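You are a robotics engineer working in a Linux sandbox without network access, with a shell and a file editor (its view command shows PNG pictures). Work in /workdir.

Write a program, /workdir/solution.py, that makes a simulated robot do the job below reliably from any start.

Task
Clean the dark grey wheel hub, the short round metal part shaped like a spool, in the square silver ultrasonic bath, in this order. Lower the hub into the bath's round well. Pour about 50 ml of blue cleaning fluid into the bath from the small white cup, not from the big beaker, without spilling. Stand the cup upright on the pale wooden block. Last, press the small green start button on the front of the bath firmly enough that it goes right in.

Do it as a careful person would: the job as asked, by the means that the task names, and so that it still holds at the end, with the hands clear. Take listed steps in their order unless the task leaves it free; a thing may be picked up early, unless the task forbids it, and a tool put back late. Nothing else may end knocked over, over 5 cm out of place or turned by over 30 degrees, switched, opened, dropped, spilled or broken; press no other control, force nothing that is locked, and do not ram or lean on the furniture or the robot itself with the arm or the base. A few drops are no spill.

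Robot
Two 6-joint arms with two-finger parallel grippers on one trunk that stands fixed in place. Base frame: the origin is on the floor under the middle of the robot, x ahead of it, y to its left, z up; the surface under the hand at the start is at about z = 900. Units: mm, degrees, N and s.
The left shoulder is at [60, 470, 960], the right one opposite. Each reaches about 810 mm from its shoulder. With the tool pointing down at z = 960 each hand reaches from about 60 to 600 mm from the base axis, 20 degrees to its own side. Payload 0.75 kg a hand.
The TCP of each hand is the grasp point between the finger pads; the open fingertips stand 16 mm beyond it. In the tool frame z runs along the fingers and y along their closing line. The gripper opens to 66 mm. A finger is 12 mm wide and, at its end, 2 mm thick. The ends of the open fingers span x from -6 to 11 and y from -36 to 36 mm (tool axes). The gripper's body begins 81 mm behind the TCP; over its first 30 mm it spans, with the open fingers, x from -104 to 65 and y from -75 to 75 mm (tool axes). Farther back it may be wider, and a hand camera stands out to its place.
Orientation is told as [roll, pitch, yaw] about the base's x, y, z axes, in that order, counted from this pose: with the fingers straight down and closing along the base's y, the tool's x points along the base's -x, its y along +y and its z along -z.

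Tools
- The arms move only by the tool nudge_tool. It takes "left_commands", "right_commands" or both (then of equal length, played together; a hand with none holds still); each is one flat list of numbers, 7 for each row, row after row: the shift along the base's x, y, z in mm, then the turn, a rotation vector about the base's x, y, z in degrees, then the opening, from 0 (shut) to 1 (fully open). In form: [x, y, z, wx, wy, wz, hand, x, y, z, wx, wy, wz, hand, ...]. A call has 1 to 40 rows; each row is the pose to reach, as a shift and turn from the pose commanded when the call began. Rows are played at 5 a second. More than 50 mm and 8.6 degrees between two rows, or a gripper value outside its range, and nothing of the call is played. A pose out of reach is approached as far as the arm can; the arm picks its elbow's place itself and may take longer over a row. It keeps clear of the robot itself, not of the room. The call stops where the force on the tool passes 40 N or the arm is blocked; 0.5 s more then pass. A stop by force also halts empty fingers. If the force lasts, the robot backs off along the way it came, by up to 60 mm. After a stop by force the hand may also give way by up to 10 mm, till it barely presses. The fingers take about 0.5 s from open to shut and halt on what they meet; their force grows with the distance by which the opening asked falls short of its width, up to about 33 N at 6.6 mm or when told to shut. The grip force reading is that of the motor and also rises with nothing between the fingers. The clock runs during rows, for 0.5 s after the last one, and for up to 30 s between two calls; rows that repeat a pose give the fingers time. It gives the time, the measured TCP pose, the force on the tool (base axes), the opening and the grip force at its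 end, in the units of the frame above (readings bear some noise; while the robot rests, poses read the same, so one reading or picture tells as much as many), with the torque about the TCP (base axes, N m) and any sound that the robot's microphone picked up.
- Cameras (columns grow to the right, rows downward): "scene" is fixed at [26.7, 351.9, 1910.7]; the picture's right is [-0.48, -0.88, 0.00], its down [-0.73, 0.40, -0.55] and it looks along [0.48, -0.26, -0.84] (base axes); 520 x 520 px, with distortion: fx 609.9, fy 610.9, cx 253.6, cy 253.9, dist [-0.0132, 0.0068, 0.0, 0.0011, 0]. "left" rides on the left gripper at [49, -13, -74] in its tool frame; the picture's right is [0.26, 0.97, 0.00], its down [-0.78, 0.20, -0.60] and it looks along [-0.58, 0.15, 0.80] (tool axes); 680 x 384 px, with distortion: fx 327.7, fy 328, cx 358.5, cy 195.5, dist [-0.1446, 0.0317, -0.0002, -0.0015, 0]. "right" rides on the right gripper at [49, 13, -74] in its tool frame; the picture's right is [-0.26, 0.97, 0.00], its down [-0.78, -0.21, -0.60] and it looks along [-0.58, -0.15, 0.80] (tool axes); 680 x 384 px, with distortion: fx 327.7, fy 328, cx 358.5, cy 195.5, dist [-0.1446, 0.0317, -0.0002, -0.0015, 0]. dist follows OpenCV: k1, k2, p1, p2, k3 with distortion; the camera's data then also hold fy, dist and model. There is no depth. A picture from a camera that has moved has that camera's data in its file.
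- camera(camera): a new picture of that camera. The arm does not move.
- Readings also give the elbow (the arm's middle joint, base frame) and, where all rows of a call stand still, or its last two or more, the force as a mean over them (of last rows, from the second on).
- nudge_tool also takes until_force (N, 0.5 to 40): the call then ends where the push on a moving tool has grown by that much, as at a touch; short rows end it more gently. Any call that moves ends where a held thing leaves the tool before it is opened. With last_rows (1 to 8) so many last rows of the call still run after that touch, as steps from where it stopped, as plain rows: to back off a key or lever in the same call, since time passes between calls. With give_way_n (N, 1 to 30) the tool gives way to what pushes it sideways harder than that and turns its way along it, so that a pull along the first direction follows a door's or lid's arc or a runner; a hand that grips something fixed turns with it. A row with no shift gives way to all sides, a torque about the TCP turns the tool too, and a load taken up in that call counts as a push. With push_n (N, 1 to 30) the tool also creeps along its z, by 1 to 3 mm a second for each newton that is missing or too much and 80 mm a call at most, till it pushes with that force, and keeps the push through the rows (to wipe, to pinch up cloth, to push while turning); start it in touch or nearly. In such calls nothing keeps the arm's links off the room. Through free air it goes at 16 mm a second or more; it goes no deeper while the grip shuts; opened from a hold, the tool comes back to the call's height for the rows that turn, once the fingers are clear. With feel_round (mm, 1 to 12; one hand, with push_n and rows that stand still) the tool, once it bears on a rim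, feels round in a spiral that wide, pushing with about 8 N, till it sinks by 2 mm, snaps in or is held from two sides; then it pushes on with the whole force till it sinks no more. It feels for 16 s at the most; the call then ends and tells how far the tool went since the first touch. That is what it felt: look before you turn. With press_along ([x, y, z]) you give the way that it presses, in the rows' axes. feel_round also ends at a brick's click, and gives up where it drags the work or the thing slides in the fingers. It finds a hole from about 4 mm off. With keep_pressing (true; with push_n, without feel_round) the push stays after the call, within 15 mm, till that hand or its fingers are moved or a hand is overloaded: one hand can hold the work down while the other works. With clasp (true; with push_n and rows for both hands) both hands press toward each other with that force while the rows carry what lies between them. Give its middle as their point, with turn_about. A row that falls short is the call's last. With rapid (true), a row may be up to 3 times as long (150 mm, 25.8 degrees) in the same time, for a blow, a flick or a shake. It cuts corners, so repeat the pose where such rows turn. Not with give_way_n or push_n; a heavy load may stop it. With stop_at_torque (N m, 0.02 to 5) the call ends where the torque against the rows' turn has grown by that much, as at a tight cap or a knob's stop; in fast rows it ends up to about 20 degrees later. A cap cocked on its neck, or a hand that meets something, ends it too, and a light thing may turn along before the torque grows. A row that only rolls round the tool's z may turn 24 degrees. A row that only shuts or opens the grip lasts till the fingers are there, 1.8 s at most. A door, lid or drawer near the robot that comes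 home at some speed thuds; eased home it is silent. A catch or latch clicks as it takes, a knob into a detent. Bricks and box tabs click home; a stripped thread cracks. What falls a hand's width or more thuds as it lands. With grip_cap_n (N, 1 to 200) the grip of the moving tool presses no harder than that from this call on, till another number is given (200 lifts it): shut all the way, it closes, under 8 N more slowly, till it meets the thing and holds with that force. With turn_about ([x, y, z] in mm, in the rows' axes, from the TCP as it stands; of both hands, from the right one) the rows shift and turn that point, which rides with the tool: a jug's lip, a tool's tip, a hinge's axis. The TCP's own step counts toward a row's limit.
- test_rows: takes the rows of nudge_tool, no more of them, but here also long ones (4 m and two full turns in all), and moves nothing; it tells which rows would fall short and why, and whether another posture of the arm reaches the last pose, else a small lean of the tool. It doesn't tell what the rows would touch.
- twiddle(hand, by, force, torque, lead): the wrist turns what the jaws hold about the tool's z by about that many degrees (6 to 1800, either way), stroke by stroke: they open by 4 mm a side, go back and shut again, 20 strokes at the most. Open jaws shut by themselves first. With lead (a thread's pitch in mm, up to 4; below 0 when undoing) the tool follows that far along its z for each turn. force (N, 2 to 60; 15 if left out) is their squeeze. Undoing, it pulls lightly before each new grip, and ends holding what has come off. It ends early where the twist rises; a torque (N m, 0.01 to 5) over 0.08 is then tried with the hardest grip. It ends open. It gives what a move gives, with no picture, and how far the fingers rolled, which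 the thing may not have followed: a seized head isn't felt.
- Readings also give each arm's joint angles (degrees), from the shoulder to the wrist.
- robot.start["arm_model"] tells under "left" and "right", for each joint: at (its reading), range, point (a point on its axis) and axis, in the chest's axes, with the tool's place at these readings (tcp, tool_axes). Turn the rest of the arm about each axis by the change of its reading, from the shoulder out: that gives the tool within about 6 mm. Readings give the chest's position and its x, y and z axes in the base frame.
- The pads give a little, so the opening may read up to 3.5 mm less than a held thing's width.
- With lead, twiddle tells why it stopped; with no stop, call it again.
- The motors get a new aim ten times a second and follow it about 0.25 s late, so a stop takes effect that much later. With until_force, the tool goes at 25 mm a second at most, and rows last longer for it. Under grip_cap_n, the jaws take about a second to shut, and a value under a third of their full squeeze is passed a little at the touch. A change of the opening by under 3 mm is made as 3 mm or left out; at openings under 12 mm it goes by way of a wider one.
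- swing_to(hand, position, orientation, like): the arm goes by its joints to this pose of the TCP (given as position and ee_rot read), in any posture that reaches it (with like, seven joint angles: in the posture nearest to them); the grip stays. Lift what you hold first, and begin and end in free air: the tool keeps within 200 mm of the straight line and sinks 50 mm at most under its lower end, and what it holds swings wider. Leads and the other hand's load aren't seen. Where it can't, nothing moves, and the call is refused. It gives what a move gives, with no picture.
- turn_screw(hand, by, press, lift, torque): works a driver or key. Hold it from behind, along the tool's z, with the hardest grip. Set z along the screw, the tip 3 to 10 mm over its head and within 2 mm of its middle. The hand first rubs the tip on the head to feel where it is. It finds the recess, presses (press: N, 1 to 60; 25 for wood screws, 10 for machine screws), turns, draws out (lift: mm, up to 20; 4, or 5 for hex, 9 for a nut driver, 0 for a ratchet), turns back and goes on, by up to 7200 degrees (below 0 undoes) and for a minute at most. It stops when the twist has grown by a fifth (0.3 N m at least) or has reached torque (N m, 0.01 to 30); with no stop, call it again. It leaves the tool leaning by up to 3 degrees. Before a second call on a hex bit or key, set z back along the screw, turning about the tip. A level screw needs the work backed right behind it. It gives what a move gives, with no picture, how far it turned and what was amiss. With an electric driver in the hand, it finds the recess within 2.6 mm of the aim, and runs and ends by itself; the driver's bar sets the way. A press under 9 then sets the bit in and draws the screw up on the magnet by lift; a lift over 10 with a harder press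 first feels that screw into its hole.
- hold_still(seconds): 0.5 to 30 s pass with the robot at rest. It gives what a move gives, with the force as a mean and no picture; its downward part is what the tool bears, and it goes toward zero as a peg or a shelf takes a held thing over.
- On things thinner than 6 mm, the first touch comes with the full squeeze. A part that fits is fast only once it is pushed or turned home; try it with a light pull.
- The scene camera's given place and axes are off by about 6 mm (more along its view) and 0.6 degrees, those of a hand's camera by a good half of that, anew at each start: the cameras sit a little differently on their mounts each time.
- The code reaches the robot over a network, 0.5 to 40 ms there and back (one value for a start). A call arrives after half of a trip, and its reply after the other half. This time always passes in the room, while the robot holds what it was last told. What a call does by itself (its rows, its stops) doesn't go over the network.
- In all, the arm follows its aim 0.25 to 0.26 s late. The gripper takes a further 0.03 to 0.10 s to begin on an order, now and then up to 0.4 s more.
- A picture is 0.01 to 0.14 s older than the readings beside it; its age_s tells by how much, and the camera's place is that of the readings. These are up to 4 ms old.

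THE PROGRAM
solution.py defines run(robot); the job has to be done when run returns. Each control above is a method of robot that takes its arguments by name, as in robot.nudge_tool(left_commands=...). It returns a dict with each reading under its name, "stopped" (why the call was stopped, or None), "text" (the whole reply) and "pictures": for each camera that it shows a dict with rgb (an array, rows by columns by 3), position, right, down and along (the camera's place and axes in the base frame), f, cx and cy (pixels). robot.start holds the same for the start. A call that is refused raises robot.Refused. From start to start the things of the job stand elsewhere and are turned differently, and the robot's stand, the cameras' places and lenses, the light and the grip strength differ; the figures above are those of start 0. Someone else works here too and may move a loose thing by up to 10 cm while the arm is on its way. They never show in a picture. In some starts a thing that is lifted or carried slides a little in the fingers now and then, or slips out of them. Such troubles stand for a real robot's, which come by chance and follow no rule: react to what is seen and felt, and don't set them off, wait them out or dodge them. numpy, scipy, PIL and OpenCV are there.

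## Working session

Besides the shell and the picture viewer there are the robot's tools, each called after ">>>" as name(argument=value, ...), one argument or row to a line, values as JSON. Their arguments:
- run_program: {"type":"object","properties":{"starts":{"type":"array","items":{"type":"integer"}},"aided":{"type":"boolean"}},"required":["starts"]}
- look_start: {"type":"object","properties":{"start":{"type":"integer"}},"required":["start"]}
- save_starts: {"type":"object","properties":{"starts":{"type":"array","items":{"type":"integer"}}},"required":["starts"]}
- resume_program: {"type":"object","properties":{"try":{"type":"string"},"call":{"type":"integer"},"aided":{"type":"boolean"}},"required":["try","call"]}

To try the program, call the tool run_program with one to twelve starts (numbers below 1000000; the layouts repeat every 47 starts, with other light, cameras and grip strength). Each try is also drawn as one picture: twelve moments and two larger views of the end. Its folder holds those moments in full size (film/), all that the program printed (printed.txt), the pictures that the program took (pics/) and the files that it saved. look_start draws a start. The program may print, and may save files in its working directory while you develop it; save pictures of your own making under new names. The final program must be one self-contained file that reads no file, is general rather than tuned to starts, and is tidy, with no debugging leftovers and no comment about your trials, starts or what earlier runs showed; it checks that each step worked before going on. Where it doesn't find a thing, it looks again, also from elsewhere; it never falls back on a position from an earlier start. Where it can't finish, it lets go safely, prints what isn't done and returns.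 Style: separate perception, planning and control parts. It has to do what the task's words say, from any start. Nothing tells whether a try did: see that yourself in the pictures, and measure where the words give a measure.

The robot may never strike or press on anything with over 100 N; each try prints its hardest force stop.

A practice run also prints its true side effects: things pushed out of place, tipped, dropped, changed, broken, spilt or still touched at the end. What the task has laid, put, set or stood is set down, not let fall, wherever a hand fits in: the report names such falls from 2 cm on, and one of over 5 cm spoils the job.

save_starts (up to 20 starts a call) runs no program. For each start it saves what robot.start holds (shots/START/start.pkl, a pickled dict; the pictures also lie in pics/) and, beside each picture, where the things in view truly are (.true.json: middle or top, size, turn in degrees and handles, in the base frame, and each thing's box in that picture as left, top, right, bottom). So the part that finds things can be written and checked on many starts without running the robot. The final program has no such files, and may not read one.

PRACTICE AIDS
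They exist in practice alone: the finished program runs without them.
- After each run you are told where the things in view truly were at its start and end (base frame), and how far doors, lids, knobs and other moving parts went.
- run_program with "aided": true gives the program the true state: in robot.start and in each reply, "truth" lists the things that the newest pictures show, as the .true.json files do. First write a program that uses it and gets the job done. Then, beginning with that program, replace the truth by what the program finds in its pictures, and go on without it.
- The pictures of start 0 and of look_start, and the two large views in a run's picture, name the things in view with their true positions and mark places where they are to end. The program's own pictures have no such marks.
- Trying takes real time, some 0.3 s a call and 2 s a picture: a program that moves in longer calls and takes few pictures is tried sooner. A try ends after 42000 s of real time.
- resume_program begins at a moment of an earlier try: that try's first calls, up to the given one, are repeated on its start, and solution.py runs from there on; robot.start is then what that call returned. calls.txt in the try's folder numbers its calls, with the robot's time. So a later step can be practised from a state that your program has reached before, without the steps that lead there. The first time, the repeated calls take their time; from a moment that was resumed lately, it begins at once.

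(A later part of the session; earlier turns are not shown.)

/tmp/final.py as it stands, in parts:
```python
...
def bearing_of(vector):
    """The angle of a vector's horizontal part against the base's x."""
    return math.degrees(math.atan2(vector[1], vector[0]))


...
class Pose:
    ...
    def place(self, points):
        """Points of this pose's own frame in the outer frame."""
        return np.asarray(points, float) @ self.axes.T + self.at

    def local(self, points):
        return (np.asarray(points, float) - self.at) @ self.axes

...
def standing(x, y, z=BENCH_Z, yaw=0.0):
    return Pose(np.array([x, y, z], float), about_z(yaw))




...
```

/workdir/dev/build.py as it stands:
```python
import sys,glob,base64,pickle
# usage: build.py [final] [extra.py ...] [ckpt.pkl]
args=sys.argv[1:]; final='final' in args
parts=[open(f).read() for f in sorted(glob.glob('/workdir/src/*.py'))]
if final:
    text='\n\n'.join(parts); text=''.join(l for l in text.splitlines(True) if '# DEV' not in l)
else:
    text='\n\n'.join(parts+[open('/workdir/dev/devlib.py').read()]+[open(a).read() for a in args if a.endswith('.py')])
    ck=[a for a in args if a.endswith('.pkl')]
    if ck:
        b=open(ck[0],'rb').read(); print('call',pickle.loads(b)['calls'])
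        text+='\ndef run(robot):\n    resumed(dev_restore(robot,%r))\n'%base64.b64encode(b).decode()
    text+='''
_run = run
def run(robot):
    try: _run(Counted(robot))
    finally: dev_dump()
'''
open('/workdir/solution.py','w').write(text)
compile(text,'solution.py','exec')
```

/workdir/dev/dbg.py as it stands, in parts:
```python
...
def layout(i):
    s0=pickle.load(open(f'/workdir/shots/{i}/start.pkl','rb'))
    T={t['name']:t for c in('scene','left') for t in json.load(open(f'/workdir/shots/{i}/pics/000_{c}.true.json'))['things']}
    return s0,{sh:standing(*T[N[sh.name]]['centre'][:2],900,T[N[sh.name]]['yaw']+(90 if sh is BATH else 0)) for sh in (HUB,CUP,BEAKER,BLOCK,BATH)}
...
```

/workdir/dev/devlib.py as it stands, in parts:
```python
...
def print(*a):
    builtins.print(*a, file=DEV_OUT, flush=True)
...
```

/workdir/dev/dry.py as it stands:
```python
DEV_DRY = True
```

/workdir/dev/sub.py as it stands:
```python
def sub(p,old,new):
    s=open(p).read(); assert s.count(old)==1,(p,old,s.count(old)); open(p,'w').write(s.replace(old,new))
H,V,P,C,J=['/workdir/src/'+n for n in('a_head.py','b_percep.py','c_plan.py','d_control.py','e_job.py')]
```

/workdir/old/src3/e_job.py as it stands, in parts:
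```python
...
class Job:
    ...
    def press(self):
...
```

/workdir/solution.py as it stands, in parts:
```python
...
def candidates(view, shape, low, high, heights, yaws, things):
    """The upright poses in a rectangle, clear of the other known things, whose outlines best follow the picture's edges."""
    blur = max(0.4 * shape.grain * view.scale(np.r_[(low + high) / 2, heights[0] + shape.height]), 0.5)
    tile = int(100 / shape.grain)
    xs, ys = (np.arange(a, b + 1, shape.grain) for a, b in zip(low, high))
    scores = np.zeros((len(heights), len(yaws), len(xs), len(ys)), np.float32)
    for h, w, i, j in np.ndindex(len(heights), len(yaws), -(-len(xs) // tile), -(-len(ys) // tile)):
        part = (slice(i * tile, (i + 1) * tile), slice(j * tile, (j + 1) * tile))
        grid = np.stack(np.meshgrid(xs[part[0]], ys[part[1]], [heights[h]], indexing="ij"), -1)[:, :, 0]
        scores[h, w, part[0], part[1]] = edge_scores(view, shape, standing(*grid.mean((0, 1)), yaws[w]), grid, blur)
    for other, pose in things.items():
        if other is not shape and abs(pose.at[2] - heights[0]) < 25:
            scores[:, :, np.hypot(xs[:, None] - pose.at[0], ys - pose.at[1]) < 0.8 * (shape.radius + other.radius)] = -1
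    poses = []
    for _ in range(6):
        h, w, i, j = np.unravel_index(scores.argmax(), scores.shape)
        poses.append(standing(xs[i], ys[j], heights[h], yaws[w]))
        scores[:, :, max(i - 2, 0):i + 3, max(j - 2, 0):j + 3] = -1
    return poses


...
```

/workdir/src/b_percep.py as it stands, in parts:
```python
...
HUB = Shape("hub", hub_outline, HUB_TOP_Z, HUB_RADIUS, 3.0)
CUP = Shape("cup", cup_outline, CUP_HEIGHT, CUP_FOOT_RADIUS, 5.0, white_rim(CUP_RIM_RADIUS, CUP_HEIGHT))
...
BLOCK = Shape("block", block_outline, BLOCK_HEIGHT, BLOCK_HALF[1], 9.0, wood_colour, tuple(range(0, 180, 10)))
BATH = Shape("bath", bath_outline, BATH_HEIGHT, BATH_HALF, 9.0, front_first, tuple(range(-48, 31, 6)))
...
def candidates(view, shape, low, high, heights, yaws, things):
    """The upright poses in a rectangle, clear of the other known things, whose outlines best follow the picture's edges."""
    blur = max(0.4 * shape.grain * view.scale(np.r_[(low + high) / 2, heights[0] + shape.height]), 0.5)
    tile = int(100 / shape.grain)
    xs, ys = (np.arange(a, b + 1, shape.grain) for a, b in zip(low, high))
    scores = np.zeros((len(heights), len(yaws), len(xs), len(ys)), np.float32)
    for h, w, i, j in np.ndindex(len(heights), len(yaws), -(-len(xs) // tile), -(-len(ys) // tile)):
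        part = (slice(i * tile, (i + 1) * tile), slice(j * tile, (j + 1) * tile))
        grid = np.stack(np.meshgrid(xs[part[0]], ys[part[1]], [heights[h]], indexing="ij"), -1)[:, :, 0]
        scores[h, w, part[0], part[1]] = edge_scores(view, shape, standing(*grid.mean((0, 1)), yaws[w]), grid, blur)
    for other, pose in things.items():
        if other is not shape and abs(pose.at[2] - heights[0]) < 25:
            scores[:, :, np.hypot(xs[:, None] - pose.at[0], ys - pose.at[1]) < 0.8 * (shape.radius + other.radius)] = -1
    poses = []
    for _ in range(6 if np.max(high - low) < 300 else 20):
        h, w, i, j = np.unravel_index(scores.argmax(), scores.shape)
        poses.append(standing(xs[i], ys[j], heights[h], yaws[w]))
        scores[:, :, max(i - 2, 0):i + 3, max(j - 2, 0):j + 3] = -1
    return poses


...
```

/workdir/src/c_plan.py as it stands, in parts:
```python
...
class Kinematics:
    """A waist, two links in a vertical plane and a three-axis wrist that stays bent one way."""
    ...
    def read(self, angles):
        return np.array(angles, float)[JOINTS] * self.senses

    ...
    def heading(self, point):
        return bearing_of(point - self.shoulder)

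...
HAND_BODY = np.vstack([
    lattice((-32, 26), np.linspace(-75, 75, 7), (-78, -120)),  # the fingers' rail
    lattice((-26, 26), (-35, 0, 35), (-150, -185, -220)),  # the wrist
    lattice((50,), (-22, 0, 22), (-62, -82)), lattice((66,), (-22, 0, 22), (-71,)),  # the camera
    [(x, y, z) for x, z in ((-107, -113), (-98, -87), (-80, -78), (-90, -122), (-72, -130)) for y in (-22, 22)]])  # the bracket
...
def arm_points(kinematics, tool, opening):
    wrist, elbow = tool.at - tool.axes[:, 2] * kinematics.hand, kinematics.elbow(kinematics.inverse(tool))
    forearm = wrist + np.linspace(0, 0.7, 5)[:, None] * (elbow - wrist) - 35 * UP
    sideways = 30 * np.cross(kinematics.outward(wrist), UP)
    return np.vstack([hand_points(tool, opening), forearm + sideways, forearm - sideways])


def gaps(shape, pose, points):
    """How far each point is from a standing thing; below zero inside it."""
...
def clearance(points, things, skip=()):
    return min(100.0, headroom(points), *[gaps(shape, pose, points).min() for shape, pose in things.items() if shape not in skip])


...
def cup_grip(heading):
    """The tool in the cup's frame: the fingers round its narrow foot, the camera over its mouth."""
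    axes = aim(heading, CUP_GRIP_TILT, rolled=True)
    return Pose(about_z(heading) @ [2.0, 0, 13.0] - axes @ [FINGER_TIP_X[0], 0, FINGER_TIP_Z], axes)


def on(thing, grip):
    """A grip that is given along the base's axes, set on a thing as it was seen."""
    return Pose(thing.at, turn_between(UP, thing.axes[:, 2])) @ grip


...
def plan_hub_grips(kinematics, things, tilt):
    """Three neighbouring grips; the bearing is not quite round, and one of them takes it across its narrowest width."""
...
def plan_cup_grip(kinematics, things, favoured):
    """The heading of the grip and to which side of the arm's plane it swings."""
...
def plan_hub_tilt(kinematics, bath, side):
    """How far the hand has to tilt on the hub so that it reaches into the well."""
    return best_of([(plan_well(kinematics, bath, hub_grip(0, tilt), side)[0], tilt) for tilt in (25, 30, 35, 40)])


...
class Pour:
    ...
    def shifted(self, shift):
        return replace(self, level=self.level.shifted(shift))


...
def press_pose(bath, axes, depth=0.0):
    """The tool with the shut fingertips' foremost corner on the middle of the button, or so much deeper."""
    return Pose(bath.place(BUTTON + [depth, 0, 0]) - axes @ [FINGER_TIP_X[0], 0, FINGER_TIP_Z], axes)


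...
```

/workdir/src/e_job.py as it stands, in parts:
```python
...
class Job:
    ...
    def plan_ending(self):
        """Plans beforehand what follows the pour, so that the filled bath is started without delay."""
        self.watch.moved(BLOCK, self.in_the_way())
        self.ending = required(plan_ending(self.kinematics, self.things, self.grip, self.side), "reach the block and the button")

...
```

```bash
cd /workdir && cat > /tmp/e.py <<'E'
exec(open('/workdir/dev/sub.py').read())
sub(V,"    for _ in range(6 if np.max(high - low) < 300 else 20):\n        h, w, i, j","    for _ in range(6):\n        h, w, i, j")
E
python3 /tmp/e.py; cat > /tmp/a.py <<'E'
exec(open('/workdir/dev/dbg.py').read())
for i in range(47):
    s,T=layout(i); k=Kinematics(s,'right' if i==46 else 'left'); T[BATH]=T[BATH].shifted(2.5*T[BATH].axes[:,0])
    h,sd=plan_cup_grip(k,T,k.flank); tilt=plan_hub_tilt(k,T[BATH],sd); G=plan_hub_grips(k,T,tilt)
    room=[round(clearance(arm_points(k,on(T[HUB],g),40),T,[HUB])) for g in G]
    T2={a:b for a,b in T.items() if a not in(HUB,CUP)}; t0=time.time(); e=plan_ending(k,T2,cup_grip(h),sd); t1=time.time()
    T2[CUP]=standing(*e.spot); pr=press_pose(T[BATH],e.press)
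    print(i,'side',sd,'tilt',tilt,'swing %d'%round(bearing_of(G[0].axes[:,2])-k.heading(T[HUB].at)),room,'| spot',T[BLOCK].local(e.spot)[:2].round(),'press tilt %.0f swing %.0f room %.0f bath %.0f'%(180-pr.lean,bearing_of(e.press[:,2])-bearing_of(T[BATH].axes[:,0]),clearance(arm_points(k,pr,0),T2,[BATH]),gaps(BATH,T[BATH],pr.place(HAND_BODY)).min()),'cpu %.1f'%(t1-t0))
E
python3 /tmp/a.py; python3 dev/build.py dev/dry.py
```

```text
0 side -1 tilt 40 swing -30 [100, 100, 100] | spot [0. 0.] press tilt 56 swing 22 room 65 bath 33 cpu 0.4
1 side -1 tilt 25 swing 0 [77, 80, 72] | spot [17. -0.] press tilt 56 swing 0 room 72 bath 44 cpu 0.4
2 side 1 tilt 35 swing 0 [81, 96, 62] | spot [0. 0.] press tilt 56 swing 22 room 57 bath 33 cpu 0.4
3 side -1 tilt 35 swing 30 [56, 60, 51] | spot [0. 0.] press tilt 56 swing 0 room 57 bath 44 cpu 0.4
4 side 1 tilt 30 swing 0 [100, 100, 100] | spot [0. 8.] press tilt 56 swing 0 room 100 bath 44 cpu 0.3
5 side 1 tilt 25 swing 0 [65, 69, 50] | spot [0. 0.] press tilt 56 swing 0 room 83 bath 44 cpu 0.4
6 side -1 tilt 35 swing 0 [100, 100, 81] | spot [-32.  -7.] press tilt 56 swing 0 room 94 bath 44 cpu 0.1
7 side 1 tilt 35 swing -15 [47, 43, 52] | spot [0. 0.] press tilt 56 swing 0 room 55 bath 44 cpu 0.4
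8 side 1 tilt 25 swing 0 [94, 100, 83] | spot [0. 0.] press tilt 56 swing 30 room 44 bath 29 cpu 0.4
9 side -1 tilt 35 swing 0 [66, 64, 57] | spot [0. 0.] press tilt 56 swing 0 room 45 bath 44 cpu 0.4
10 side 1 tilt 25 swing 0 [81, 83, 65] | spot [0. 0.] press tilt 56 swing 0 room 100 bath 44 cpu 0.4
11 side -1 tilt 40 swing -30 [56, 54, 59] | spot [0. 0.] press tilt 56 swing 0 room 86 bath 44 cpu 0.4
12 side -1 tilt 35 swing 0 [100, 100, 100] | spot [0. 0.] press tilt 56 swing 22 room 52 bath 33 cpu 0.4
13 side 1 tilt 35 swing 0 [97, 100, 93] | spot [-17.  -0.] press tilt 56 swing -0 room 100 bath 44 cpu 0.3
14 side 1 tilt 25 swing 0 [68, 77, 57] | spot [0. 0.] press tilt 56 swing 0 room 49 bath 44 cpu 0.4
15 side -1 tilt 40 swing 0 [100, 100, 100] | spot [0. 0.] press tilt 56 swing 12 room 70 bath 38 cpu 0.4
16 side 1 tilt 40 swing 0 [54, 51, 58] | spot [0. 0.] press tilt 56 swing 12 room 100 bath 38 cpu 0.4
17 side -1 tilt 35 swing 0 [64, 61, 68] | spot [0. 0.] press tilt 56 swing 0 room 87 bath 44 cpu 0.3
18 side 1 tilt 25 swing 0 [95, 91, 90] | spot [0. 0.] press tilt 56 swing -0 room 42 bath 44 cpu 0.4
19 side 1 tilt 35 swing 0 [88, 84, 69] | spot [0. 8.] press tilt 50 swing -30 room 20 bath 16 cpu 0.3
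20 side -1 tilt 30 swing 0 [100, 100, 100] | spot [0. 0.] press tilt 56 swing 0 room 45 bath 44 cpu 0.4
21 side 1 tilt 35 swing 0 [100, 100, 96] | spot [0. 0.] press tilt 56 swing -0 room 42 bath 44 cpu 0.3
22 side -1 tilt 30 swing 0 [67, 65, 66] | spot [0. 0.] press tilt 56 swing 0 room 80 bath 44 cpu 0.4
23 side -1 tilt 35 swing 0 [98, 100, 89] | spot [0. 0.] press tilt 56 swing 0 room 77 bath 44 cpu 0.3
24 side 1 tilt 35 swing 0 [100, 100, 100] | spot [0. 0.] press tilt 56 swing 0 room 100 bath 44 cpu 0.3
25 side -1 tilt 25 swing 0 [65, 68, 50] | spot [0. 0.] press tilt 50 swing 0 room 47 bath 33 cpu 0.4
26 side -1 tilt 40 swing 0 [73, 71, 73] | spot [0. 0.] press tilt 56 swing 30 room 60 bath 29 cpu 0.4
27 side 1 tilt 40 swing -30 [79, 83, 74] | spot [0. 0.] press tilt 56 swing 0 room 100 bath 44 cpu 0.3
28 side 1 tilt 35 swing 0 [100, 100, 82] | spot [0. 0.] press tilt 56 swing 0 room 68 bath 44 cpu 0.4
29 side -1 tilt 30 swing 0 [87, 85, 90] | spot [0. 0.] press tilt 56 swing 12 room 46 bath 38 cpu 0.4
30 side -1 tilt 40 swing 45 [29, 32, 13] | spot [0. 0.] press tilt 50 swing 0 room 40 bath 33 cpu 0.4
31 side 1 tilt 25 swing 0 [92, 96, 78] | spot [0. 0.] press tilt 56 swing -12 room 33 bath 38 cpu 0.4
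32 side -1 tilt 35 swing 0 [98, 100, 78] | spot [0. 0.] press tilt 56 swing 0 room 67 bath 44 cpu 0.4
33 side -1 tilt 25 swing 0 [60, 62, 52] | spot [0. 0.] press tilt 56 swing 0 room 38 bath 44 cpu 0.4
34 side 1 tilt 40 swing 0 [75, 88, 58] | spot [0. 0.] press tilt 56 swing 30 room 65 bath 29 cpu 0.4
35 side -1 tilt 40 swing -30 [58, 63, 52] | spot [0. 0.] press tilt 56 swing 44 room 49 bath 21 cpu 0.4
36 side 1 tilt 35 swing 0 [98, 100, 94] | spot [-17.  -0.] press tilt 56 swing 0 room 83 bath 44 cpu 0.4
37 side 1 tilt 35 swing 0 [67, 65, 70] | spot [0. 0.] press tilt 56 swing 12 room 46 bath 38 cpu 0.4
38 side 1 tilt 35 swing 0 [97, 94, 100] | spot [0. 0.] press tilt 56 swing 0 room 94 bath 44 cpu 0.3
39 side 1 tilt 35 swing 0 [61, 58, 67] | spot [0. 0.] press tilt 56 swing 0 room 71 bath 44 cpu 0.4
40 side 1 tilt 35 swing 0 [83, 87, 70] | spot [0. 0.] press tilt 56 swing 36 room 52 bath 25 cpu 0.4
41 side -1 tilt 35 swing 0 [69, 67, 74] | spot [0. 0.] press tilt 50 swing 0 room 52 bath 33 cpu 0.3
42 side 1 tilt 35 swing 0 [65, 61, 54] | spot [17.  0.] press tilt 56 swing 12 room 36 bath 38 cpu 0.3
43 side -1 tilt 25 swing -30 [49, 44, 53] | spot [0. 0.] press tilt 50 swing 0 room 33 bath 33 cpu 0.4
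44 side -1 tilt 35 swing 0 [70, 75, 67] | spot [0. 0.] press tilt 56 swing 12 room 48 bath 38 cpu 0.4
45 side 1 tilt 35 swing 0 [98, 100, 79] | spot [0. 0.] press tilt 56 swing -0 room 52 bath 44 cpu 0.4
46 side -1 tilt 35 swing 0 [84, 78, 89] | spot [32. -7.] press tilt 44 swing -22 room 8 bath 17 cpu 0.3
```

>>> run_program(
  starts=[46,93,140,44,42,12],
  aided=true,
)

```text
start 46: the program ran to its end; ended at 142 s after 102 calls; force stops 0; side effects: none; picture: runs/035_start46/film.png
truly, at the start (base frame, mm): wheel hub with a proud bearing middle [266.0, -3.0, 922.0], turned 79.0 degrees; ultrasonic bath middle [612.0, -110.0, 970.0], turned -110.0 degrees; degreaser cup middle [409.0, 2.0, 935.0], turned -55.0 degrees; pine offcut middle [418.0, -153.0, 917.0], turned -86.0 degrees; ultrasonic bath start button middle [490.0, -135.0, 935.0], slid to -0.0 (shut 0.0, open 4.0); black charger clip middle [438.0, 490.0, 946.0], turned 90.0 degrees; rusty steel bar middle [338.0, -450.0, 906.0], turned -90.0 degrees; red charger clip middle [438.0, 410.0, 946.0], turned 90.0 degrees; black charger lead middle [401.0, 535.0, 908.0]; red charger lead middle [401.0, 365.0, 908.0]; tarnished brass strip middle [279.0, -665.0, 906.0], turned 90.0 degrees; bench polisher switch middle [565.0, -450.0, 934.0], turned to -14.0 degrees (shut -14.0, open 14.0); car charger dial middle [597.0, 408.0, 975.0], turned to 0.0 degrees (shut 0.0, open 140.0); wire wheel and mop middle [638.0, -450.0, 1030.0], turned to 0.0 degrees (shut 0.0, open 360.0); beaker of cleaning fluid middle [418.0, 180.0, 965.0], turned 90.0 degrees; car battery charger middle [678.0, 450.0, 983.0], turned -90.0 degrees
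truly, at the end (base frame, mm): wheel hub with a proud bearing middle [593.0, -83.0, 996.0], turned 103.0 degrees; ultrasonic bath middle [612.0, -110.0, 970.0], turned -110.0 degrees; degreaser cup middle [441.0, -188.0, 969.0], turned -44.0 degrees; pine offcut middle [436.0, -150.0, 917.0], turned -97.0 degrees; ultrasonic bath start button middle [490.0, -135.0, 935.0], slid to -0.0 (shut 0.0, open 4.0); hub bearing middle [593.0, -83.0, 1024.0], slid to 0.0 (shut 0.0, open 9.0); red charger clip middle [438.0, 410.0, 946.0], turned 90.0 degrees; oily rag middle [320.0, 94.0, 902.0], its own corners [[375.0, 67.0, 901.0], [373.0, 67.0, 903.0], [265.0, 69.0, 903.0], [266.0, 69.0, 901.0]], 72% lying open; red charger lead middle [401.0, 365.0, 908.0]; black charger clip middle [438.0, 490.0, 946.0], turned 90.0 degrees; beaker of cleaning fluid middle [418.0, 180.0, 965.0], turned 90.0 degrees; black charger lead middle [401.0, 535.0, 908.0]; car charger dial middle [597.0, 408.0, 975.0], turned to 0.0 degrees (shut 0.0, open 140.0); ultrasonic bath cord middle [789.0, -107.0, 946.0]; rusty steel bar middle [338.0, -450.0, 906.0], turned -90.0 degrees; bench polisher switch middle [565.0, -450.0, 934.0], turned to -14.0 degrees (shut -14.0, open 14.0)
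truly, parts that move: ultrasonic bath start button slides from 0 (shut) to 4 (open) mm: -0 at the start, -0 to 4 on the way, -0 at the end; bench polisher switch turns from -14 (shut) to 14 (open) degrees: -14 at the start, -14 to -14 on the way, -14 at the end; car charger dial turns from 0 (shut) to 140 (open) degrees: 0 at the start, 0 to 0 on the way, 0 at the end; wire wheel and mop turns from 0 (shut) to 360 (open) degrees: 0 at the start, 0 to 0 on the way, 0 at the end; hub bearing slides from 0 (shut) to 9 (open) mm: 0 at the start, 0 to 0 on the way, 0 at the end; speaker strips drawer slides from 0 (shut) to 115 (open) mm: 0 at the start, 0 to 0 on the way, 0 at the end; earth strips drawer slides from 0 (shut) to 115 (open) mm: 0 at the start, 0 to 0 on the way, 0 at the end; lamp strips drawer slides from 0 (shut) to 115 (open) mm: 0 at the start, 0 to 0 on the way, 0 at the end
SETBACK 40.3 the hub is no longer where it was
  closed on 29.4
POUR t 118.4 V 77.2 last 69.3
LEFT 76.7 poured 0.5 t 122.9
PRESS 0 [0.3 5.5 7.6] True [-17.3, -10.4, 4.6] t 140.6
DONE t 142.2

start 93: the program ran to its end; ended at 261 s after 198 calls; force stops 0; side effects: none; picture: runs/035_start93/film.png
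truly, at the start (base frame, mm): wheel hub with a proud bearing middle [266.0, -3.0, 922.0], turned 79.0 degrees; ultrasonic bath middle [612.0, -110.0, 970.0], turned -110.0 degrees; degreaser cup middle [409.0, 2.0, 935.0], turned -55.0 degrees; pine offcut middle [418.0, -153.0, 917.0], turned -86.0 degrees; ultrasonic bath start button middle [490.0, -135.0, 935.0], slid to -0.0 (shut 0.0, open 4.0); black charger clip middle [438.0, 490.0, 946.0], turned 90.0 degrees; rusty steel bar middle [338.0, -450.0, 906.0], turned -90.0 degrees; red charger clip middle [438.0, 410.0, 946.0], turned 90.0 degrees; black charger lead middle [401.0, 535.0, 908.0]; red charger lead middle [401.0, 365.0, 908.0]; tarnished brass strip middle [279.0, -665.0, 906.0], turned 90.0 degrees; bench polisher switch middle [565.0, -450.0, 934.0], turned to -14.0 degrees (shut -14.0, open 14.0); car charger dial middle [597.0, 408.0, 975.0], turned to 0.0 degrees (shut 0.0, open 140.0); wire wheel and mop middle [638.0, -450.0, 1030.0], turned to 0.0 degrees (shut 0.0, open 360.0); beaker of cleaning fluid middle [418.0, 180.0, 965.0], turned 90.0 degrees; car battery charger middle [678.0, 450.0, 983.0], turned -90.0 degrees
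truly, at the end (base frame, mm): wheel hub with a proud bearing middle [588.0, -82.0, 996.0], turned 70.0 degrees; ultrasonic bath middle [612.0, -110.0, 970.0], turned -110.0 degrees; degreaser cup middle [424.0, -187.0, 969.0], turned -40.0 degrees; pine offcut middle [425.0, -149.0, 917.0], turned -91.0 degrees; ultrasonic bath start button middle [490.0, -135.0, 935.0], slid to -0.0 (shut 0.0, open 4.0); hub bearing middle [588.0, -82.0, 1024.0], slid to 0.0 (shut 0.0, open 9.0); oily rag middle [320.0, 94.0, 902.0], its own corners [[375.0, 67.0, 901.0], [373.0, 67.0, 903.0], [265.0, 69.0, 903.0], [266.0, 69.0, 901.0]], 72% lying open; red charger clip middle [438.0, 410.0, 946.0], turned 90.0 degrees; red charger lead middle [401.0, 365.0, 908.0]; beaker of cleaning fluid middle [418.0, 180.0, 965.0], turned 90.0 degrees; black charger lead middle [401.0, 535.0, 908.0]; car charger dial middle [597.0, 408.0, 975.0], turned to 0.0 degrees (shut 0.0, open 140.0); ultrasonic bath cord middle [789.0, -106.0, 946.0]; rusty steel bar middle [338.0, -450.0, 906.0], turned -90.0 degrees; bench polisher switch middle [565.0, -450.0, 934.0], turned to -14.0 degrees (shut -14.0, open 14.0); wire wheel and mop middle [638.0, -450.0, 1030.0], turned to 0.0 degrees (shut 0.0, open 360.0)
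truly, parts that move: ultrasonic bath start button slides from 0 (shut) to 4 (open) mm: -0 at the start, -0 to 4 on the way, -0 at the end; bench polisher switch turns from -14 (shut) to 14 (open) degrees: -14 at the start, -14 to -14 on the way, -14 at the end; car charger dial turns from 0 (shut) to 140 (open) degrees: 0 at the start, 0 to 0 on the way, 0 at the end; wire wheel and mop turns from 0 (shut) to 360 (open) degrees: 0 at the start, 0 to 0 on the way, 0 at the end; hub bearing slides from 0 (shut) to 9 (open) mm: 0 at the start, 0 to 0 on the way, 0 at the end; speaker strips drawer slides from 0 (shut) to 115 (open) mm: 0 at the start, 0 to 0 on the way, 0 at the end; earth strips drawer slides from 0 (shut) to 115 (open) mm: 0 at the start, 0 to 0 on the way, 0 at the end; lamp strips drawer slides from 0 (shut) to 115 (open) mm: 0 at the start, 0 to 0 on the way, 0 at the end
SETBACK 37.2 the hub is no longer where it was
  closed on 31.3
  closed on 30.6
  closed on 29.2
SETBACK 171.1 there is no way to pour into the well
POUR t 235.1 V 85.5 last 66.3
LEFT 84.1 poured 1.4 t 240.1
PRESS 0 [0.3 5.2 0. ] True [-17.8, -14.4, 0.1] t 258.9
DONE t 260.6

start 140: the program ran to its end; ended at 150 s after 115 calls; force stops 0; side effects: none; picture: runs/035_start140/film.png
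truly, at the start (base frame, mm): wheel hub with a proud bearing middle [266.0, -3.0, 922.0], turned 79.0 degrees; ultrasonic bath middle [612.0, -110.0, 970.0], turned -110.0 degrees; degreaser cup middle [409.0, 2.0, 935.0], turned -55.0 degrees; pine offcut middle [418.0, -153.0, 917.0], turned -86.0 degrees; ultrasonic bath start button middle [490.0, -135.0, 935.0], slid to -0.0 (shut 0.0, open 4.0); black charger clip middle [438.0, 490.0, 946.0], turned 90.0 degrees; rusty steel bar middle [338.0, -450.0, 906.0], turned -90.0 degrees; red charger clip middle [438.0, 410.0, 946.0], turned 90.0 degrees; black charger lead middle [401.0, 535.0, 908.0]; red charger lead middle [401.0, 365.0, 908.0]; tarnished brass strip middle [279.0, -665.0, 906.0], turned 90.0 degrees; bench polisher switch middle [565.0, -450.0, 934.0], turned to -14.0 degrees (shut -14.0, open 14.0); car charger dial middle [597.0, 408.0, 975.0], turned to 0.0 degrees (shut 0.0, open 140.0); wire wheel and mop middle [638.0, -450.0, 1030.0], turned to 0.0 degrees (shut 0.0, open 360.0); beaker of cleaning fluid middle [418.0, 180.0, 965.0], turned 90.0 degrees; car battery charger middle [678.0, 450.0, 983.0], turned -90.0 degrees
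truly, at the end (base frame, mm): wheel hub with a proud bearing middle [591.0, -81.0, 996.0], turned 60.0 degrees; ultrasonic bath middle [612.0, -110.0, 970.0], turned -110.0 degrees; degreaser cup middle [434.0, -184.0, 969.0], turned -43.0 degrees; pine offcut middle [431.0, -148.0, 917.0], turned -95.0 degrees; ultrasonic bath start button middle [490.0, -135.0, 935.0], slid to -0.0 (shut 0.0, open 4.0); hub bearing middle [591.0, -81.0, 1024.0], slid to 0.0 (shut 0.0, open 9.0); red charger clip middle [438.0, 410.0, 946.0], turned 90.0 degrees; oily rag middle [320.0, 94.0, 902.0], its own corners [[375.0, 67.0, 901.0], [373.0, 67.0, 903.0], [265.0, 69.0, 903.0], [266.0, 69.0, 901.0]], 72% lying open; black charger clip middle [438.0, 490.0, 946.0], turned 90.0 degrees; red charger lead middle [401.0, 365.0, 908.0]; beaker of cleaning fluid middle [418.0, 180.0, 965.0], turned 90.0 degrees; black charger lead middle [401.0, 535.0, 908.0]; car charger dial middle [597.0, 408.0, 975.0], turned to 0.0 degrees (shut 0.0, open 140.0); ultrasonic bath cord middle [789.0, -107.0, 946.0]; rusty steel bar middle [338.0, -450.0, 906.0], turned -90.0 degrees; bench polisher switch middle [565.0, -450.0, 934.0], turned to -14.0 degrees (shut -14.0, open 14.0)
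truly, parts that move: ultrasonic bath start button slides from 0 (shut) to 4 (open) mm: -0 at the start, -0 to 4 on the way, -0 at the end; bench polisher switch turns from -14 (shut) to 14 (open) degrees: -14 at the start, -14 to -14 on the way, -14 at the end; car charger dial turns from 0 (shut) to 140 (open) degrees: 0 at the start, 0 to 0 on the way, 0 at the end; wire wheel and mop turns from 0 (shut) to 360 (open) degrees: 0 at the start, 0 to 0 on the way, 0 at the end; hub bearing slides from 0 (shut) to 9 (open) mm: 0 at the start, 0 to 0 on the way, 0 at the end; speaker strips drawer slides from 0 (shut) to 115 (open) mm: 0 at the start, 0 to 0 on the way, 0 at the end; earth strips drawer slides from 0 (shut) to 115 (open) mm: 0 at the start, 0 to 0 on the way, 0 at the end; lamp strips drawer slides from 0 (shut) to 115 (open) mm: 0 at the start, 0 to 0 on the way, 0 at the end
  closed on 30.6
  closed on 31.6
  closed on 29.2
POUR t 125.3 V 78.6 last 68.8
LEFT 77.6 poured 1.0 t 129.7
PRESS 0 [0.4 7.4 7.3] True [-14.3, -10.3, 4.2] t 148.0
DONE t 149.5

start 44: the program ran to its end; ended at 151 s after 112 calls; force stops 0; side effects: none; picture: runs/035_start44/film.png
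truly, at the start (base frame, mm): wheel hub with a proud bearing middle [287.0, 126.0, 922.0], turned -178.0 degrees; ultrasonic bath middle [682.0, 230.0, 970.0], turned -107.0 degrees; degreaser cup middle [415.0, 132.0, 935.0], turned -37.0 degrees; pine offcut middle [330.0, -85.0, 917.0], turned -9.0 degrees; ultrasonic bath start button middle [561.0, 198.0, 935.0], slid to -0.0 (shut 0.0, open 4.0); beaker of cleaning fluid middle [418.0, 380.0, 965.0], turned 90.0 degrees; tarnished brass strip middle [279.0, -465.0, 906.0], turned 90.0 degrees; red charger lead middle [401.0, 565.0, 908.0]; red charger clip middle [438.0, 610.0, 946.0], turned 90.0 degrees; oily rag middle [320.0, 294.0, 902.0], its own corners [[375.0, 267.0, 901.0], [373.0, 267.0, 903.0], [265.0, 269.0, 903.0], [266.0, 269.0, 901.0]], 72% lying open; black charger clip middle [438.0, 690.0, 946.0], turned 90.0 degrees; rusty steel bar middle [338.0, -250.0, 906.0], turned -90.0 degrees; greasy sprocket middle [310.0, -700.0, 901.0], turned 90.0 degrees; car charger dial middle [597.0, 608.0, 975.0], turned to 0.0 degrees (shut 0.0, open 140.0); black charger lead middle [401.0, 735.0, 908.0]; hub bearing middle [287.0, 126.0, 950.0], slid to 0.0 (shut 0.0, open 9.0)
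truly, at the end (base frame, mm): wheel hub with a proud bearing middle [695.0, 266.0, 996.0], turned -124.0 degrees; ultrasonic bath middle [683.0, 229.0, 970.0], turned -106.0 degrees; degreaser cup middle [331.0, -92.0, 969.0], turned -70.0 degrees; pine offcut middle [330.0, -85.0, 917.0], turned -9.0 degrees; ultrasonic bath start button middle [564.0, 196.0, 935.0], slid to -0.0 (shut 0.0, open 4.0); beaker of cleaning fluid middle [418.0, 380.0, 965.0], turned 90.0 degrees; hub bearing middle [695.0, 266.0, 1024.0], slid to 0.0 (shut 0.0, open 9.0); oily rag middle [320.0, 294.0, 902.0], its own corners [[375.0, 267.0, 901.0], [373.0, 267.0, 903.0], [265.0, 269.0, 903.0], [266.0, 269.0, 901.0]], 72% lying open; tarnished brass strip middle [279.0, -465.0, 906.0], turned 90.0 degrees; rusty steel bar middle [338.0, -250.0, 906.0], turned -90.0 degrees; ultrasonic bath cord middle [821.0, 176.0, 938.0]; ultrasonic bath plug middle [837.0, 150.0, 1080.0], turned -90.0 degrees; bench polisher switch middle [565.0, -250.0, 934.0], turned to -14.0 degrees (shut -14.0, open 14.0); red charger lead middle [401.0, 565.0, 908.0]; wire wheel and mop middle [638.0, -250.0, 1030.0], turned to 0.0 degrees (shut 0.0, open 360.0); car charger dial middle [597.0, 608.0, 975.0], turned to 0.0 degrees (shut 0.0, open 140.0)
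truly, parts that move: ultrasonic bath start button slides from 0 (shut) to 4 (open) mm: -0 at the start, -0 to 4 on the way, -0 at the end; car charger dial turns from 0 (shut) to 140 (open) degrees: 0 at the start, 0 to 0 on the way, 0 at the end; hub bearing slides from 0 (shut) to 9 (open) mm: 0 at the start, 0 to 0 on the way, 0 at the end; bench polisher switch turns from -14 (shut) to 14 (open) degrees: -14 at the start, -14 to -14 on the way, -14 at the end; wire wheel and mop turns from 0 (shut) to 360 (open) degrees: 0 at the start, 0 to 0 on the way, 0 at the end; bell strips drawer slides from 0 (shut) to 115 (open) mm: 0 at the start, 0 to 0 on the way, 0 at the end; earth strips drawer slides from 0 (shut) to 115 (open) mm: 0 at the start, 0 to 0 on the way, 0 at the end; earth relays drawer slides from 0 (shut) to 115 (open) mm: 0 at the start, 0 to 0 on the way, 0 at the end
  closed on 30.1
  closed on 31.3
  closed on 30.2
POUR t 132.2 V 93.8 last 63.5
LEFT 95.7 poured -1.8 t 137.6
PRESS 0 [ 3.1 -2.6 -5.5] True [-17.0, 11.2, 0.6] t 149.7
DONE t 151.4

start 42: the program ran to its end; ended at 161 s after 120 calls; force stops 0; side effects: none; picture: runs/035_start42/film.png
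truly, at the start (base frame, mm): wheel hub with a proud bearing middle [283.0, -77.0, 922.0], turned 112.0 degrees; ultrasonic bath middle [608.0, 91.0, 970.0], turned -93.0 degrees; degreaser cup middle [416.0, 12.0, 935.0], turned 161.0 degrees; pine offcut middle [266.0, -227.0, 917.0], turned 102.0 degrees; ultrasonic bath start button middle [499.0, 31.0, 935.0], slid to -0.0 (shut 0.0, open 4.0); black charger clip middle [438.0, 490.0, 946.0], turned 90.0 degrees; rusty steel bar middle [338.0, -450.0, 906.0], turned -90.0 degrees; red charger clip middle [438.0, 410.0, 946.0], turned 90.0 degrees; black charger lead middle [401.0, 535.0, 908.0]; red charger lead middle [401.0, 365.0, 908.0]; tarnished brass strip middle [279.0, -665.0, 906.0], turned 90.0 degrees; bench polisher switch middle [565.0, -450.0, 934.0], turned to -14.0 degrees (shut -14.0, open 14.0); car charger dial middle [597.0, 408.0, 975.0], turned to 0.0 degrees (shut 0.0, open 140.0); wire wheel and mop middle [638.0, -450.0, 1030.0], turned to 0.0 degrees (shut 0.0, open 360.0); beaker of cleaning fluid middle [418.0, 180.0, 965.0], turned 90.0 degrees; car battery charger middle [678.0, 450.0, 983.0], turned -90.0 degrees
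truly, at the end (base frame, mm): wheel hub with a proud bearing middle [587.0, 57.0, 996.0], turned 121.0 degrees; ultrasonic bath middle [609.0, 91.0, 970.0], turned -92.0 degrees; degreaser cup middle [264.0, -211.0, 969.0], turned 116.0 degrees; pine offcut middle [266.0, -227.0, 917.0], turned 102.0 degrees; ultrasonic bath start button middle [500.0, 30.0, 935.0], slid to -0.0 (shut 0.0, open 4.0); beaker of cleaning fluid middle [418.0, 180.0, 965.0], turned 90.0 degrees; oily rag middle [320.0, 94.0, 902.0], its own corners [[375.0, 67.0, 901.0], [373.0, 67.0, 903.0], [265.0, 69.0, 903.0], [266.0, 69.0, 901.0]], 72% lying open; hub bearing middle [587.0, 57.0, 1024.0], slid to 0.0 (shut 0.0, open 9.0); rusty steel bar middle [338.0, -450.0, 906.0], turned -90.0 degrees; bench polisher switch middle [565.0, -450.0, 934.0], turned to -14.0 degrees (shut -14.0, open 14.0); red charger lead middle [401.0, 365.0, 908.0]; wire wheel and mop middle [638.0, -450.0, 1030.0], turned to 0.0 degrees (shut 0.0, open 360.0); ultrasonic bath cord middle [792.0, 18.0, 942.0]; red charger clip middle [438.0, 410.0, 946.0], turned 90.0 degrees; car charger dial middle [597.0, 408.0, 975.0], turned to 0.0 degrees (shut 0.0, open 140.0); ultrasonic bath plug middle [837.0, -50.0, 1080.0], turned -90.0 degrees
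truly, parts that move: ultrasonic bath start button slides from 0 (shut) to 4 (open) mm: -0 at the start, -0 to 4 on the way, -0 at the end; bench polisher switch turns from -14 (shut) to 14 (open) degrees: -14 at the start, -14 to -14 on the way, -14 at the end; car charger dial turns from 0 (shut) to 140 (open) degrees: 0 at the start, 0 to 0 on the way, 0 at the end; wire wheel and mop turns from 0 (shut) to 360 (open) degrees: 0 at the start, 0 to 0 on the way, 0 at the end; hub bearing slides from 0 (shut) to 9 (open) mm: 0 at the start, 0 to 0 on the way, 0 at the end; bell strips drawer slides from 0 (shut) to 115 (open) mm: 0 at the start, 0 to 0 on the way, 0 at the end; earth strips drawer slides from 0 (shut) to 115 (open) mm: 0 at the start, 0 to 0 on the way, 0 at the end; trailer strips drawer slides from 0 (shut) to 115 (open) mm: 0 at the start, 0 to 0 on the way, 0 at the end
SETBACK 28.4 the hub is no longer where it was
  closed on 31.2
  closed on 29.2
POUR t 140.3 V 73.2 last 70.9
LEFT 70.7 poured 2.5 t 148.1
PRESS 0 [ 2.  -5.6 -0.8] True [-17.6, 17.8, 1.1] t 159.5
DONE t 161.2

start 12: the program ran to its end; ended at 140 s after 102 calls; force stops 0; side effects: none; picture: runs/035_start12/film.png
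truly, at the start (base frame, mm): wheel hub with a proud bearing middle [322.0, 116.0, 922.0], turned 141.0 degrees; ultrasonic bath middle [692.0, 261.0, 970.0], turned -104.0 degrees; degreaser cup middle [514.0, 61.0, 935.0], turned 87.0 degrees; pine offcut middle [293.0, -73.0, 917.0], turned -26.0 degrees; ultrasonic bath start button middle [573.0, 222.0, 935.0], slid to -0.0 (shut 0.0, open 4.0); beaker of cleaning fluid middle [418.0, 380.0, 965.0], turned 90.0 degrees; tarnished brass strip middle [279.0, -465.0, 906.0], turned 90.0 degrees; red charger lead middle [401.0, 565.0, 908.0]; red charger clip middle [438.0, 610.0, 946.0], turned 90.0 degrees; oily rag middle [320.0, 294.0, 902.0], its own corners [[375.0, 267.0, 901.0], [373.0, 267.0, 903.0], [265.0, 269.0, 903.0], [266.0, 269.0, 901.0]], 72% lying open; rusty steel bar middle [338.0, -250.0, 906.0], turned -90.0 degrees; greasy sprocket middle [310.0, -700.0, 901.0], turned 90.0 degrees; car charger dial middle [597.0, 608.0, 975.0], turned to 0.0 degrees (shut 0.0, open 140.0); black charger lead middle [401.0, 735.0, 908.0]; bench polisher switch middle [565.0, -250.0, 934.0], turned to -14.0 degrees (shut -14.0, open 14.0); hub bearing middle [322.0, 116.0, 950.0], slid to 0.0 (shut 0.0, open 9.0)
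truly, at the end (base frame, mm): wheel hub with a proud bearing middle [665.0, 245.0, 996.0], turned -166.0 degrees; ultrasonic bath middle [695.0, 260.0, 970.0], turned -102.0 degrees; degreaser cup middle [292.0, -71.0, 969.0], turned 58.0 degrees; pine offcut middle [293.0, -73.0, 917.0], turned -26.0 degrees; ultrasonic bath start button middle [578.0, 219.0, 935.0], slid to -0.0 (shut 0.0, open 4.0); hub bearing middle [665.0, 245.0, 1024.0], slid to 0.0 (shut 0.0, open 9.0); beaker of cleaning fluid middle [418.0, 380.0, 965.0], turned 90.0 degrees; oily rag middle [320.0, 294.0, 902.0], its own corners [[375.0, 267.0, 901.0], [373.0, 267.0, 903.0], [265.0, 269.0, 903.0], [266.0, 269.0, 901.0]], 72% lying open; tarnished brass strip middle [279.0, -465.0, 906.0], turned 90.0 degrees; rusty steel bar middle [338.0, -250.0, 906.0], turned -90.0 degrees; ultrasonic bath cord middle [829.0, 181.0, 949.0]; ultrasonic bath plug middle [837.0, 150.0, 1080.0], turned -90.0 degrees; red charger lead middle [401.0, 565.0, 908.0]; bench polisher switch middle [565.0, -250.0, 934.0], turned to -14.0 degrees (shut -14.0, open 14.0); wire wheel and mop middle [638.0, -250.0, 1030.0], turned to 0.0 degrees (shut 0.0, open 360.0); car charger dial middle [597.0, 608.0, 975.0], turned to 0.0 degrees (shut 0.0, open 140.0)
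truly, parts that move: ultrasonic bath start button slides from 0 (shut) to 4 (open) mm: -0 at the start, -0 to 4 on the way, -0 at the end; car charger dial turns from 0 (shut) to 140 (open) degrees: 0 at the start, 0 to 0 on the way, 0 at the end; bench polisher switch turns from -14 (shut) to 14 (open) degrees: -14 at the start, -14 to -14 on the way, -14 at the end; hub bearing slides from 0 (shut) to 9 (open) mm: 0 at the start, 0 to 0 on the way, 0 at the end; wire wheel and mop turns from 0 (shut) to 360 (open) degrees: 0 at the start, 0 to 0 on the way, 0 at the end; bell strips drawer slides from 0 (shut) to 115 (open) mm: 0 at the start, 0 to 0 on the way, 0 at the end; earth strips drawer slides from 0 (shut) to 115 (open) mm: 0 at the start, 0 to 0 on the way, 0 at the end; trailer strips drawer slides from 0 (shut) to 115 (open) mm: 0 at the start, 0 to 0 on the way, 0 at the end
  closed on 30.2
  closed on 31.2
  closed on 30.0
POUR t 120.5 V 69.1 last 72.6
LEFT 68.1 poured 1.0 t 126.4
PRESS 0 [ 3.6 -2.1 -4.8] True [-20.6, 11.5, 1.2] t 137.7
DONE t 139.5
```

```bash
cd /workdir && for s in 44 12; do grep -E "closed on|grip .* width [23]" runs/035_start$s/out.txt | cut -c1-150; done; for s in 46 93 42; do echo == $s; grep -B7 -A3 SETBACK runs/035_start$s/out.txt | cut -c1-170; done
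```

```text
  closed on 30.1
  closed on 31.3
  closed on 30.2
     grip [-1.4  3.8 63.8] tilt 35.5 width 30.2 t 59.1 pinch 7.804878048780488
     grip [-1.3  3.8 64. ] tilt 35.4 width 30.2 t 62.6 pinch 7.804878048780488
     grip [-1.3  4.  63.8] tilt 35.5 width 30.2 t 68.2 pinch 7.804878048780488
     grip [-1.4  4.1 63.8] tilt 36.2 width 30.1 t 72.9 pinch 7.804878048780488
  closed on 30.2
  closed on 31.2
  closed on 30.0
     grip [-1.6  3.7 63.8] tilt 35.6 width 29.0 t 57.8 pinch 7.804878048780488
     grip [-1.6  3.8 63.9] tilt 35.5 width 29.0 t 60.9 pinch 7.804878048780488
     grip [-1.7  4.  63.8] tilt 35.6 width 29.0 t 64.1 pinch 7.560975609756097
     grip [-1.8  4.3 63.7] tilt 37.1 width 29.0 t 68.5 pinch 7.804878048780488
== 46
     offsets [-0.  -0.  -0.  -2.1 -0.4 -1.3] now [416.   -2.8 901.8] 0.9 doubt [ 0.7  0.6  0.8  0.6  0.5 19.9]
 p10 right hub  at [273.6  -5.2 899.9] lean 0.8 sup 0.81 view 1.00 true [266.0, -3.0, 922.0] err [ 8. -2. -0.]
     offsets [-0.  -0.  -0.  -2.  -0.  -1.4] now [272.   -6.9 899.6] 0.5 doubt [ 0.4  0.4  0.9  0.6  0.5 20. ]
 p11 right hub  at [272.4  -7.2 900.6] lean 0.7 sup 0.89 view 0.74 true [266.0, -3.0, 922.0] err [ 6. -4.  1.]
     offsets [-0.  -0.  -0.1 -1.9  0.5 -1.2] now [271.2  -9.1 899.6] 0.3 doubt [ 0.3  0.5  0.5  0.4  0.5 20. ]
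 p12 right hub  at [274.5 -32.9 905.6] lean 0.5 sup 0.21 view 0.71 true [308.0, -83.0, 922.0] err [-34.  50.   6.]
Setback: the hub is no longer where it was
SETBACK 40.3 the hub is no longer where it was
 p13 right bath  at [ 615.4 -121.2  898.7] lean 0.5 sup 0.92 view 0.73 true [612.0, -110.0, 970.0] err [  3. -11.  -1.]
     offsets [-0.  -0.  -0.1 -2.3  0.3 -1.3] now [ 618.  -122.2  900. ] 0.1 doubt [0.4 0.4 0.5 0.2 0.1 0.2]
 p14 left bath note at [614.5 -81.3 847.3] lean 5.0 sup 0.80 view 1.00 true [612.0, -110.0, 970.0] err [  3.  29. -53.]
== 93
 p9 right cup  at [414.4  -6.3 902.4] lean 1.5 sup 0.86 view 1.00 true [409.0, 2.0, 935.0] err [ 5. -8.  2.]
  fluid 82.53270692938115
     offsets [-0.  -0.  -0.  -2.2 -0.5 -1.2] now [416.8  -2.8 902.7] 0.9 doubt [ 0.7  0.6  0.8  0.6  0.6 19.9]
 p10 right hub  at [274.5  -5.3 899.9] lean 0.7 sup 0.80 view 1.00 true [266.0, -3.0, 922.0] err [ 9. -2. -0.]
     offsets [-0.  -0.  -0.1 -2.1 -0.1 -1.3] now [273.4  -6.7 899.7] 0.4 doubt [ 0.4  0.4  0.9  0.6  0.6 20. ]
 p11 right hub  at [293.1  13.1 880.4] lean 2.1 sup 0.16 view 0.92 true [321.0, -34.0, 922.0] err [-28.  47. -20.]
Setback: the hub is no longer where it was
SETBACK 37.2 the hub is no longer where it was
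 p12 right bath  at [ 618.1 -119.3  900.8] lean 0.3 sup 0.86 view 0.72 true [612.0, -110.0, 970.0] err [ 6. -9.  1.]
     offsets [-0.  -0.  -0.  -2.2 -0.1 -1.5] now [ 618.2 -119.9  900.5] 0.1 doubt [0.5 0.5 0.6 0.3 0.1 0.2]
 p13 left bath note at [620.6 -77.2 848.7] lean 4.8 sup 0.85 view 1.00 true [612.0, -110.0, 970.0] err [  9.  33. -51.]
--
  fluid 83.3 cup lean 0.9 ('true', 0)
CHECKPOINT pour call 133 t 163.5
 p54 right cup held at [ 626.9  -97.1 1059. ] lean 36.9 sup 0.56 view 1.00 true [602.0, -94.0, 1086.0] err [25. -3. 30.]
     grip [ 0.6  0.1 45.7] tilt 7.7 width 60.1 t 171.1 pinch 10.0
  fluid 78.8 cup lean 36.9 ('true', 37)
 p55 left bath check at [ 618.9 -118.8  898.8] lean 0.6 sup 0.82 view 0.92 true [612.0, -110.0, 970.0] err [ 7. -9. -1.]
Setback: there is no way to pour into the well
SETBACK 171.1 there is no way to pour into the well
 p56 right cup held at [411.4  -5.5 927.6] lean 3.7 sup 0.53 view 1.00 true [404.0, 0.0, 962.0] err [ 7. -6.  4.]
 p57 right cup held at [408.4 -12.  923.8] lean 0.3 sup 0.62 view 1.00 true [403.0, -7.0, 959.0] err [ 5. -5.  1.]
  lower 10.0 [ 1.3  1.5 -1. ] 185.0
== 42
 p7 left cup  at [419.3  14.5 901.1] lean 0.9 sup 0.90 view 0.69 true [416.0, 12.0, 935.0] err [3. 2. 1.]
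  fluid 67.63278141151018
     offsets [-0.  -0.1 -0.1  1.7  0.7  0.2] now [417.5  14.2 900.2] 0.6 doubt [ 1.1  0.3  0.7  0.5  0.5 20. ]
 p8 left hub  at [286.1 -73.6 899.5] lean 0.6 sup 0.82 view 0.79 true [283.0, -77.0, 922.0] err [ 3.  3. -1.]
     offsets [-0.  -0.2 -0.1  1.7  1.1  0.2] now [285.5 -72.2 899.4] 0.3 doubt [ 0.3  0.4  0.4  0.5  0.5 20. ]
 p9 left hub  at [284.4 -57.3 922.4] lean 8.8 sup 0.33 view 0.77 true [323.0, -113.0, 922.0] err [-39.  56.  22.]
Setback: the hub is no longer where it was
SETBACK 28.4 the hub is no longer where it was
 p10 left bath  at [606.3  94.8 899.3] lean 0.5 sup 0.78 view 0.82 true [608.0, 91.0, 970.0] err [-2.  4. -1.]
     offsets [-0.  -0.2 -0.1  1.9  0.8  0.3] now [608.6  94.6 900.5] 0.1 doubt [0.4 0.4 0.5 0.3 0.1 0.3]
 p11 right bath note at [634.3  75.2 911.7] lean 5.1 sup 0.81 view 0.66 true [608.0, 91.0, 970.0] err [ 26. -16.  12.]
```

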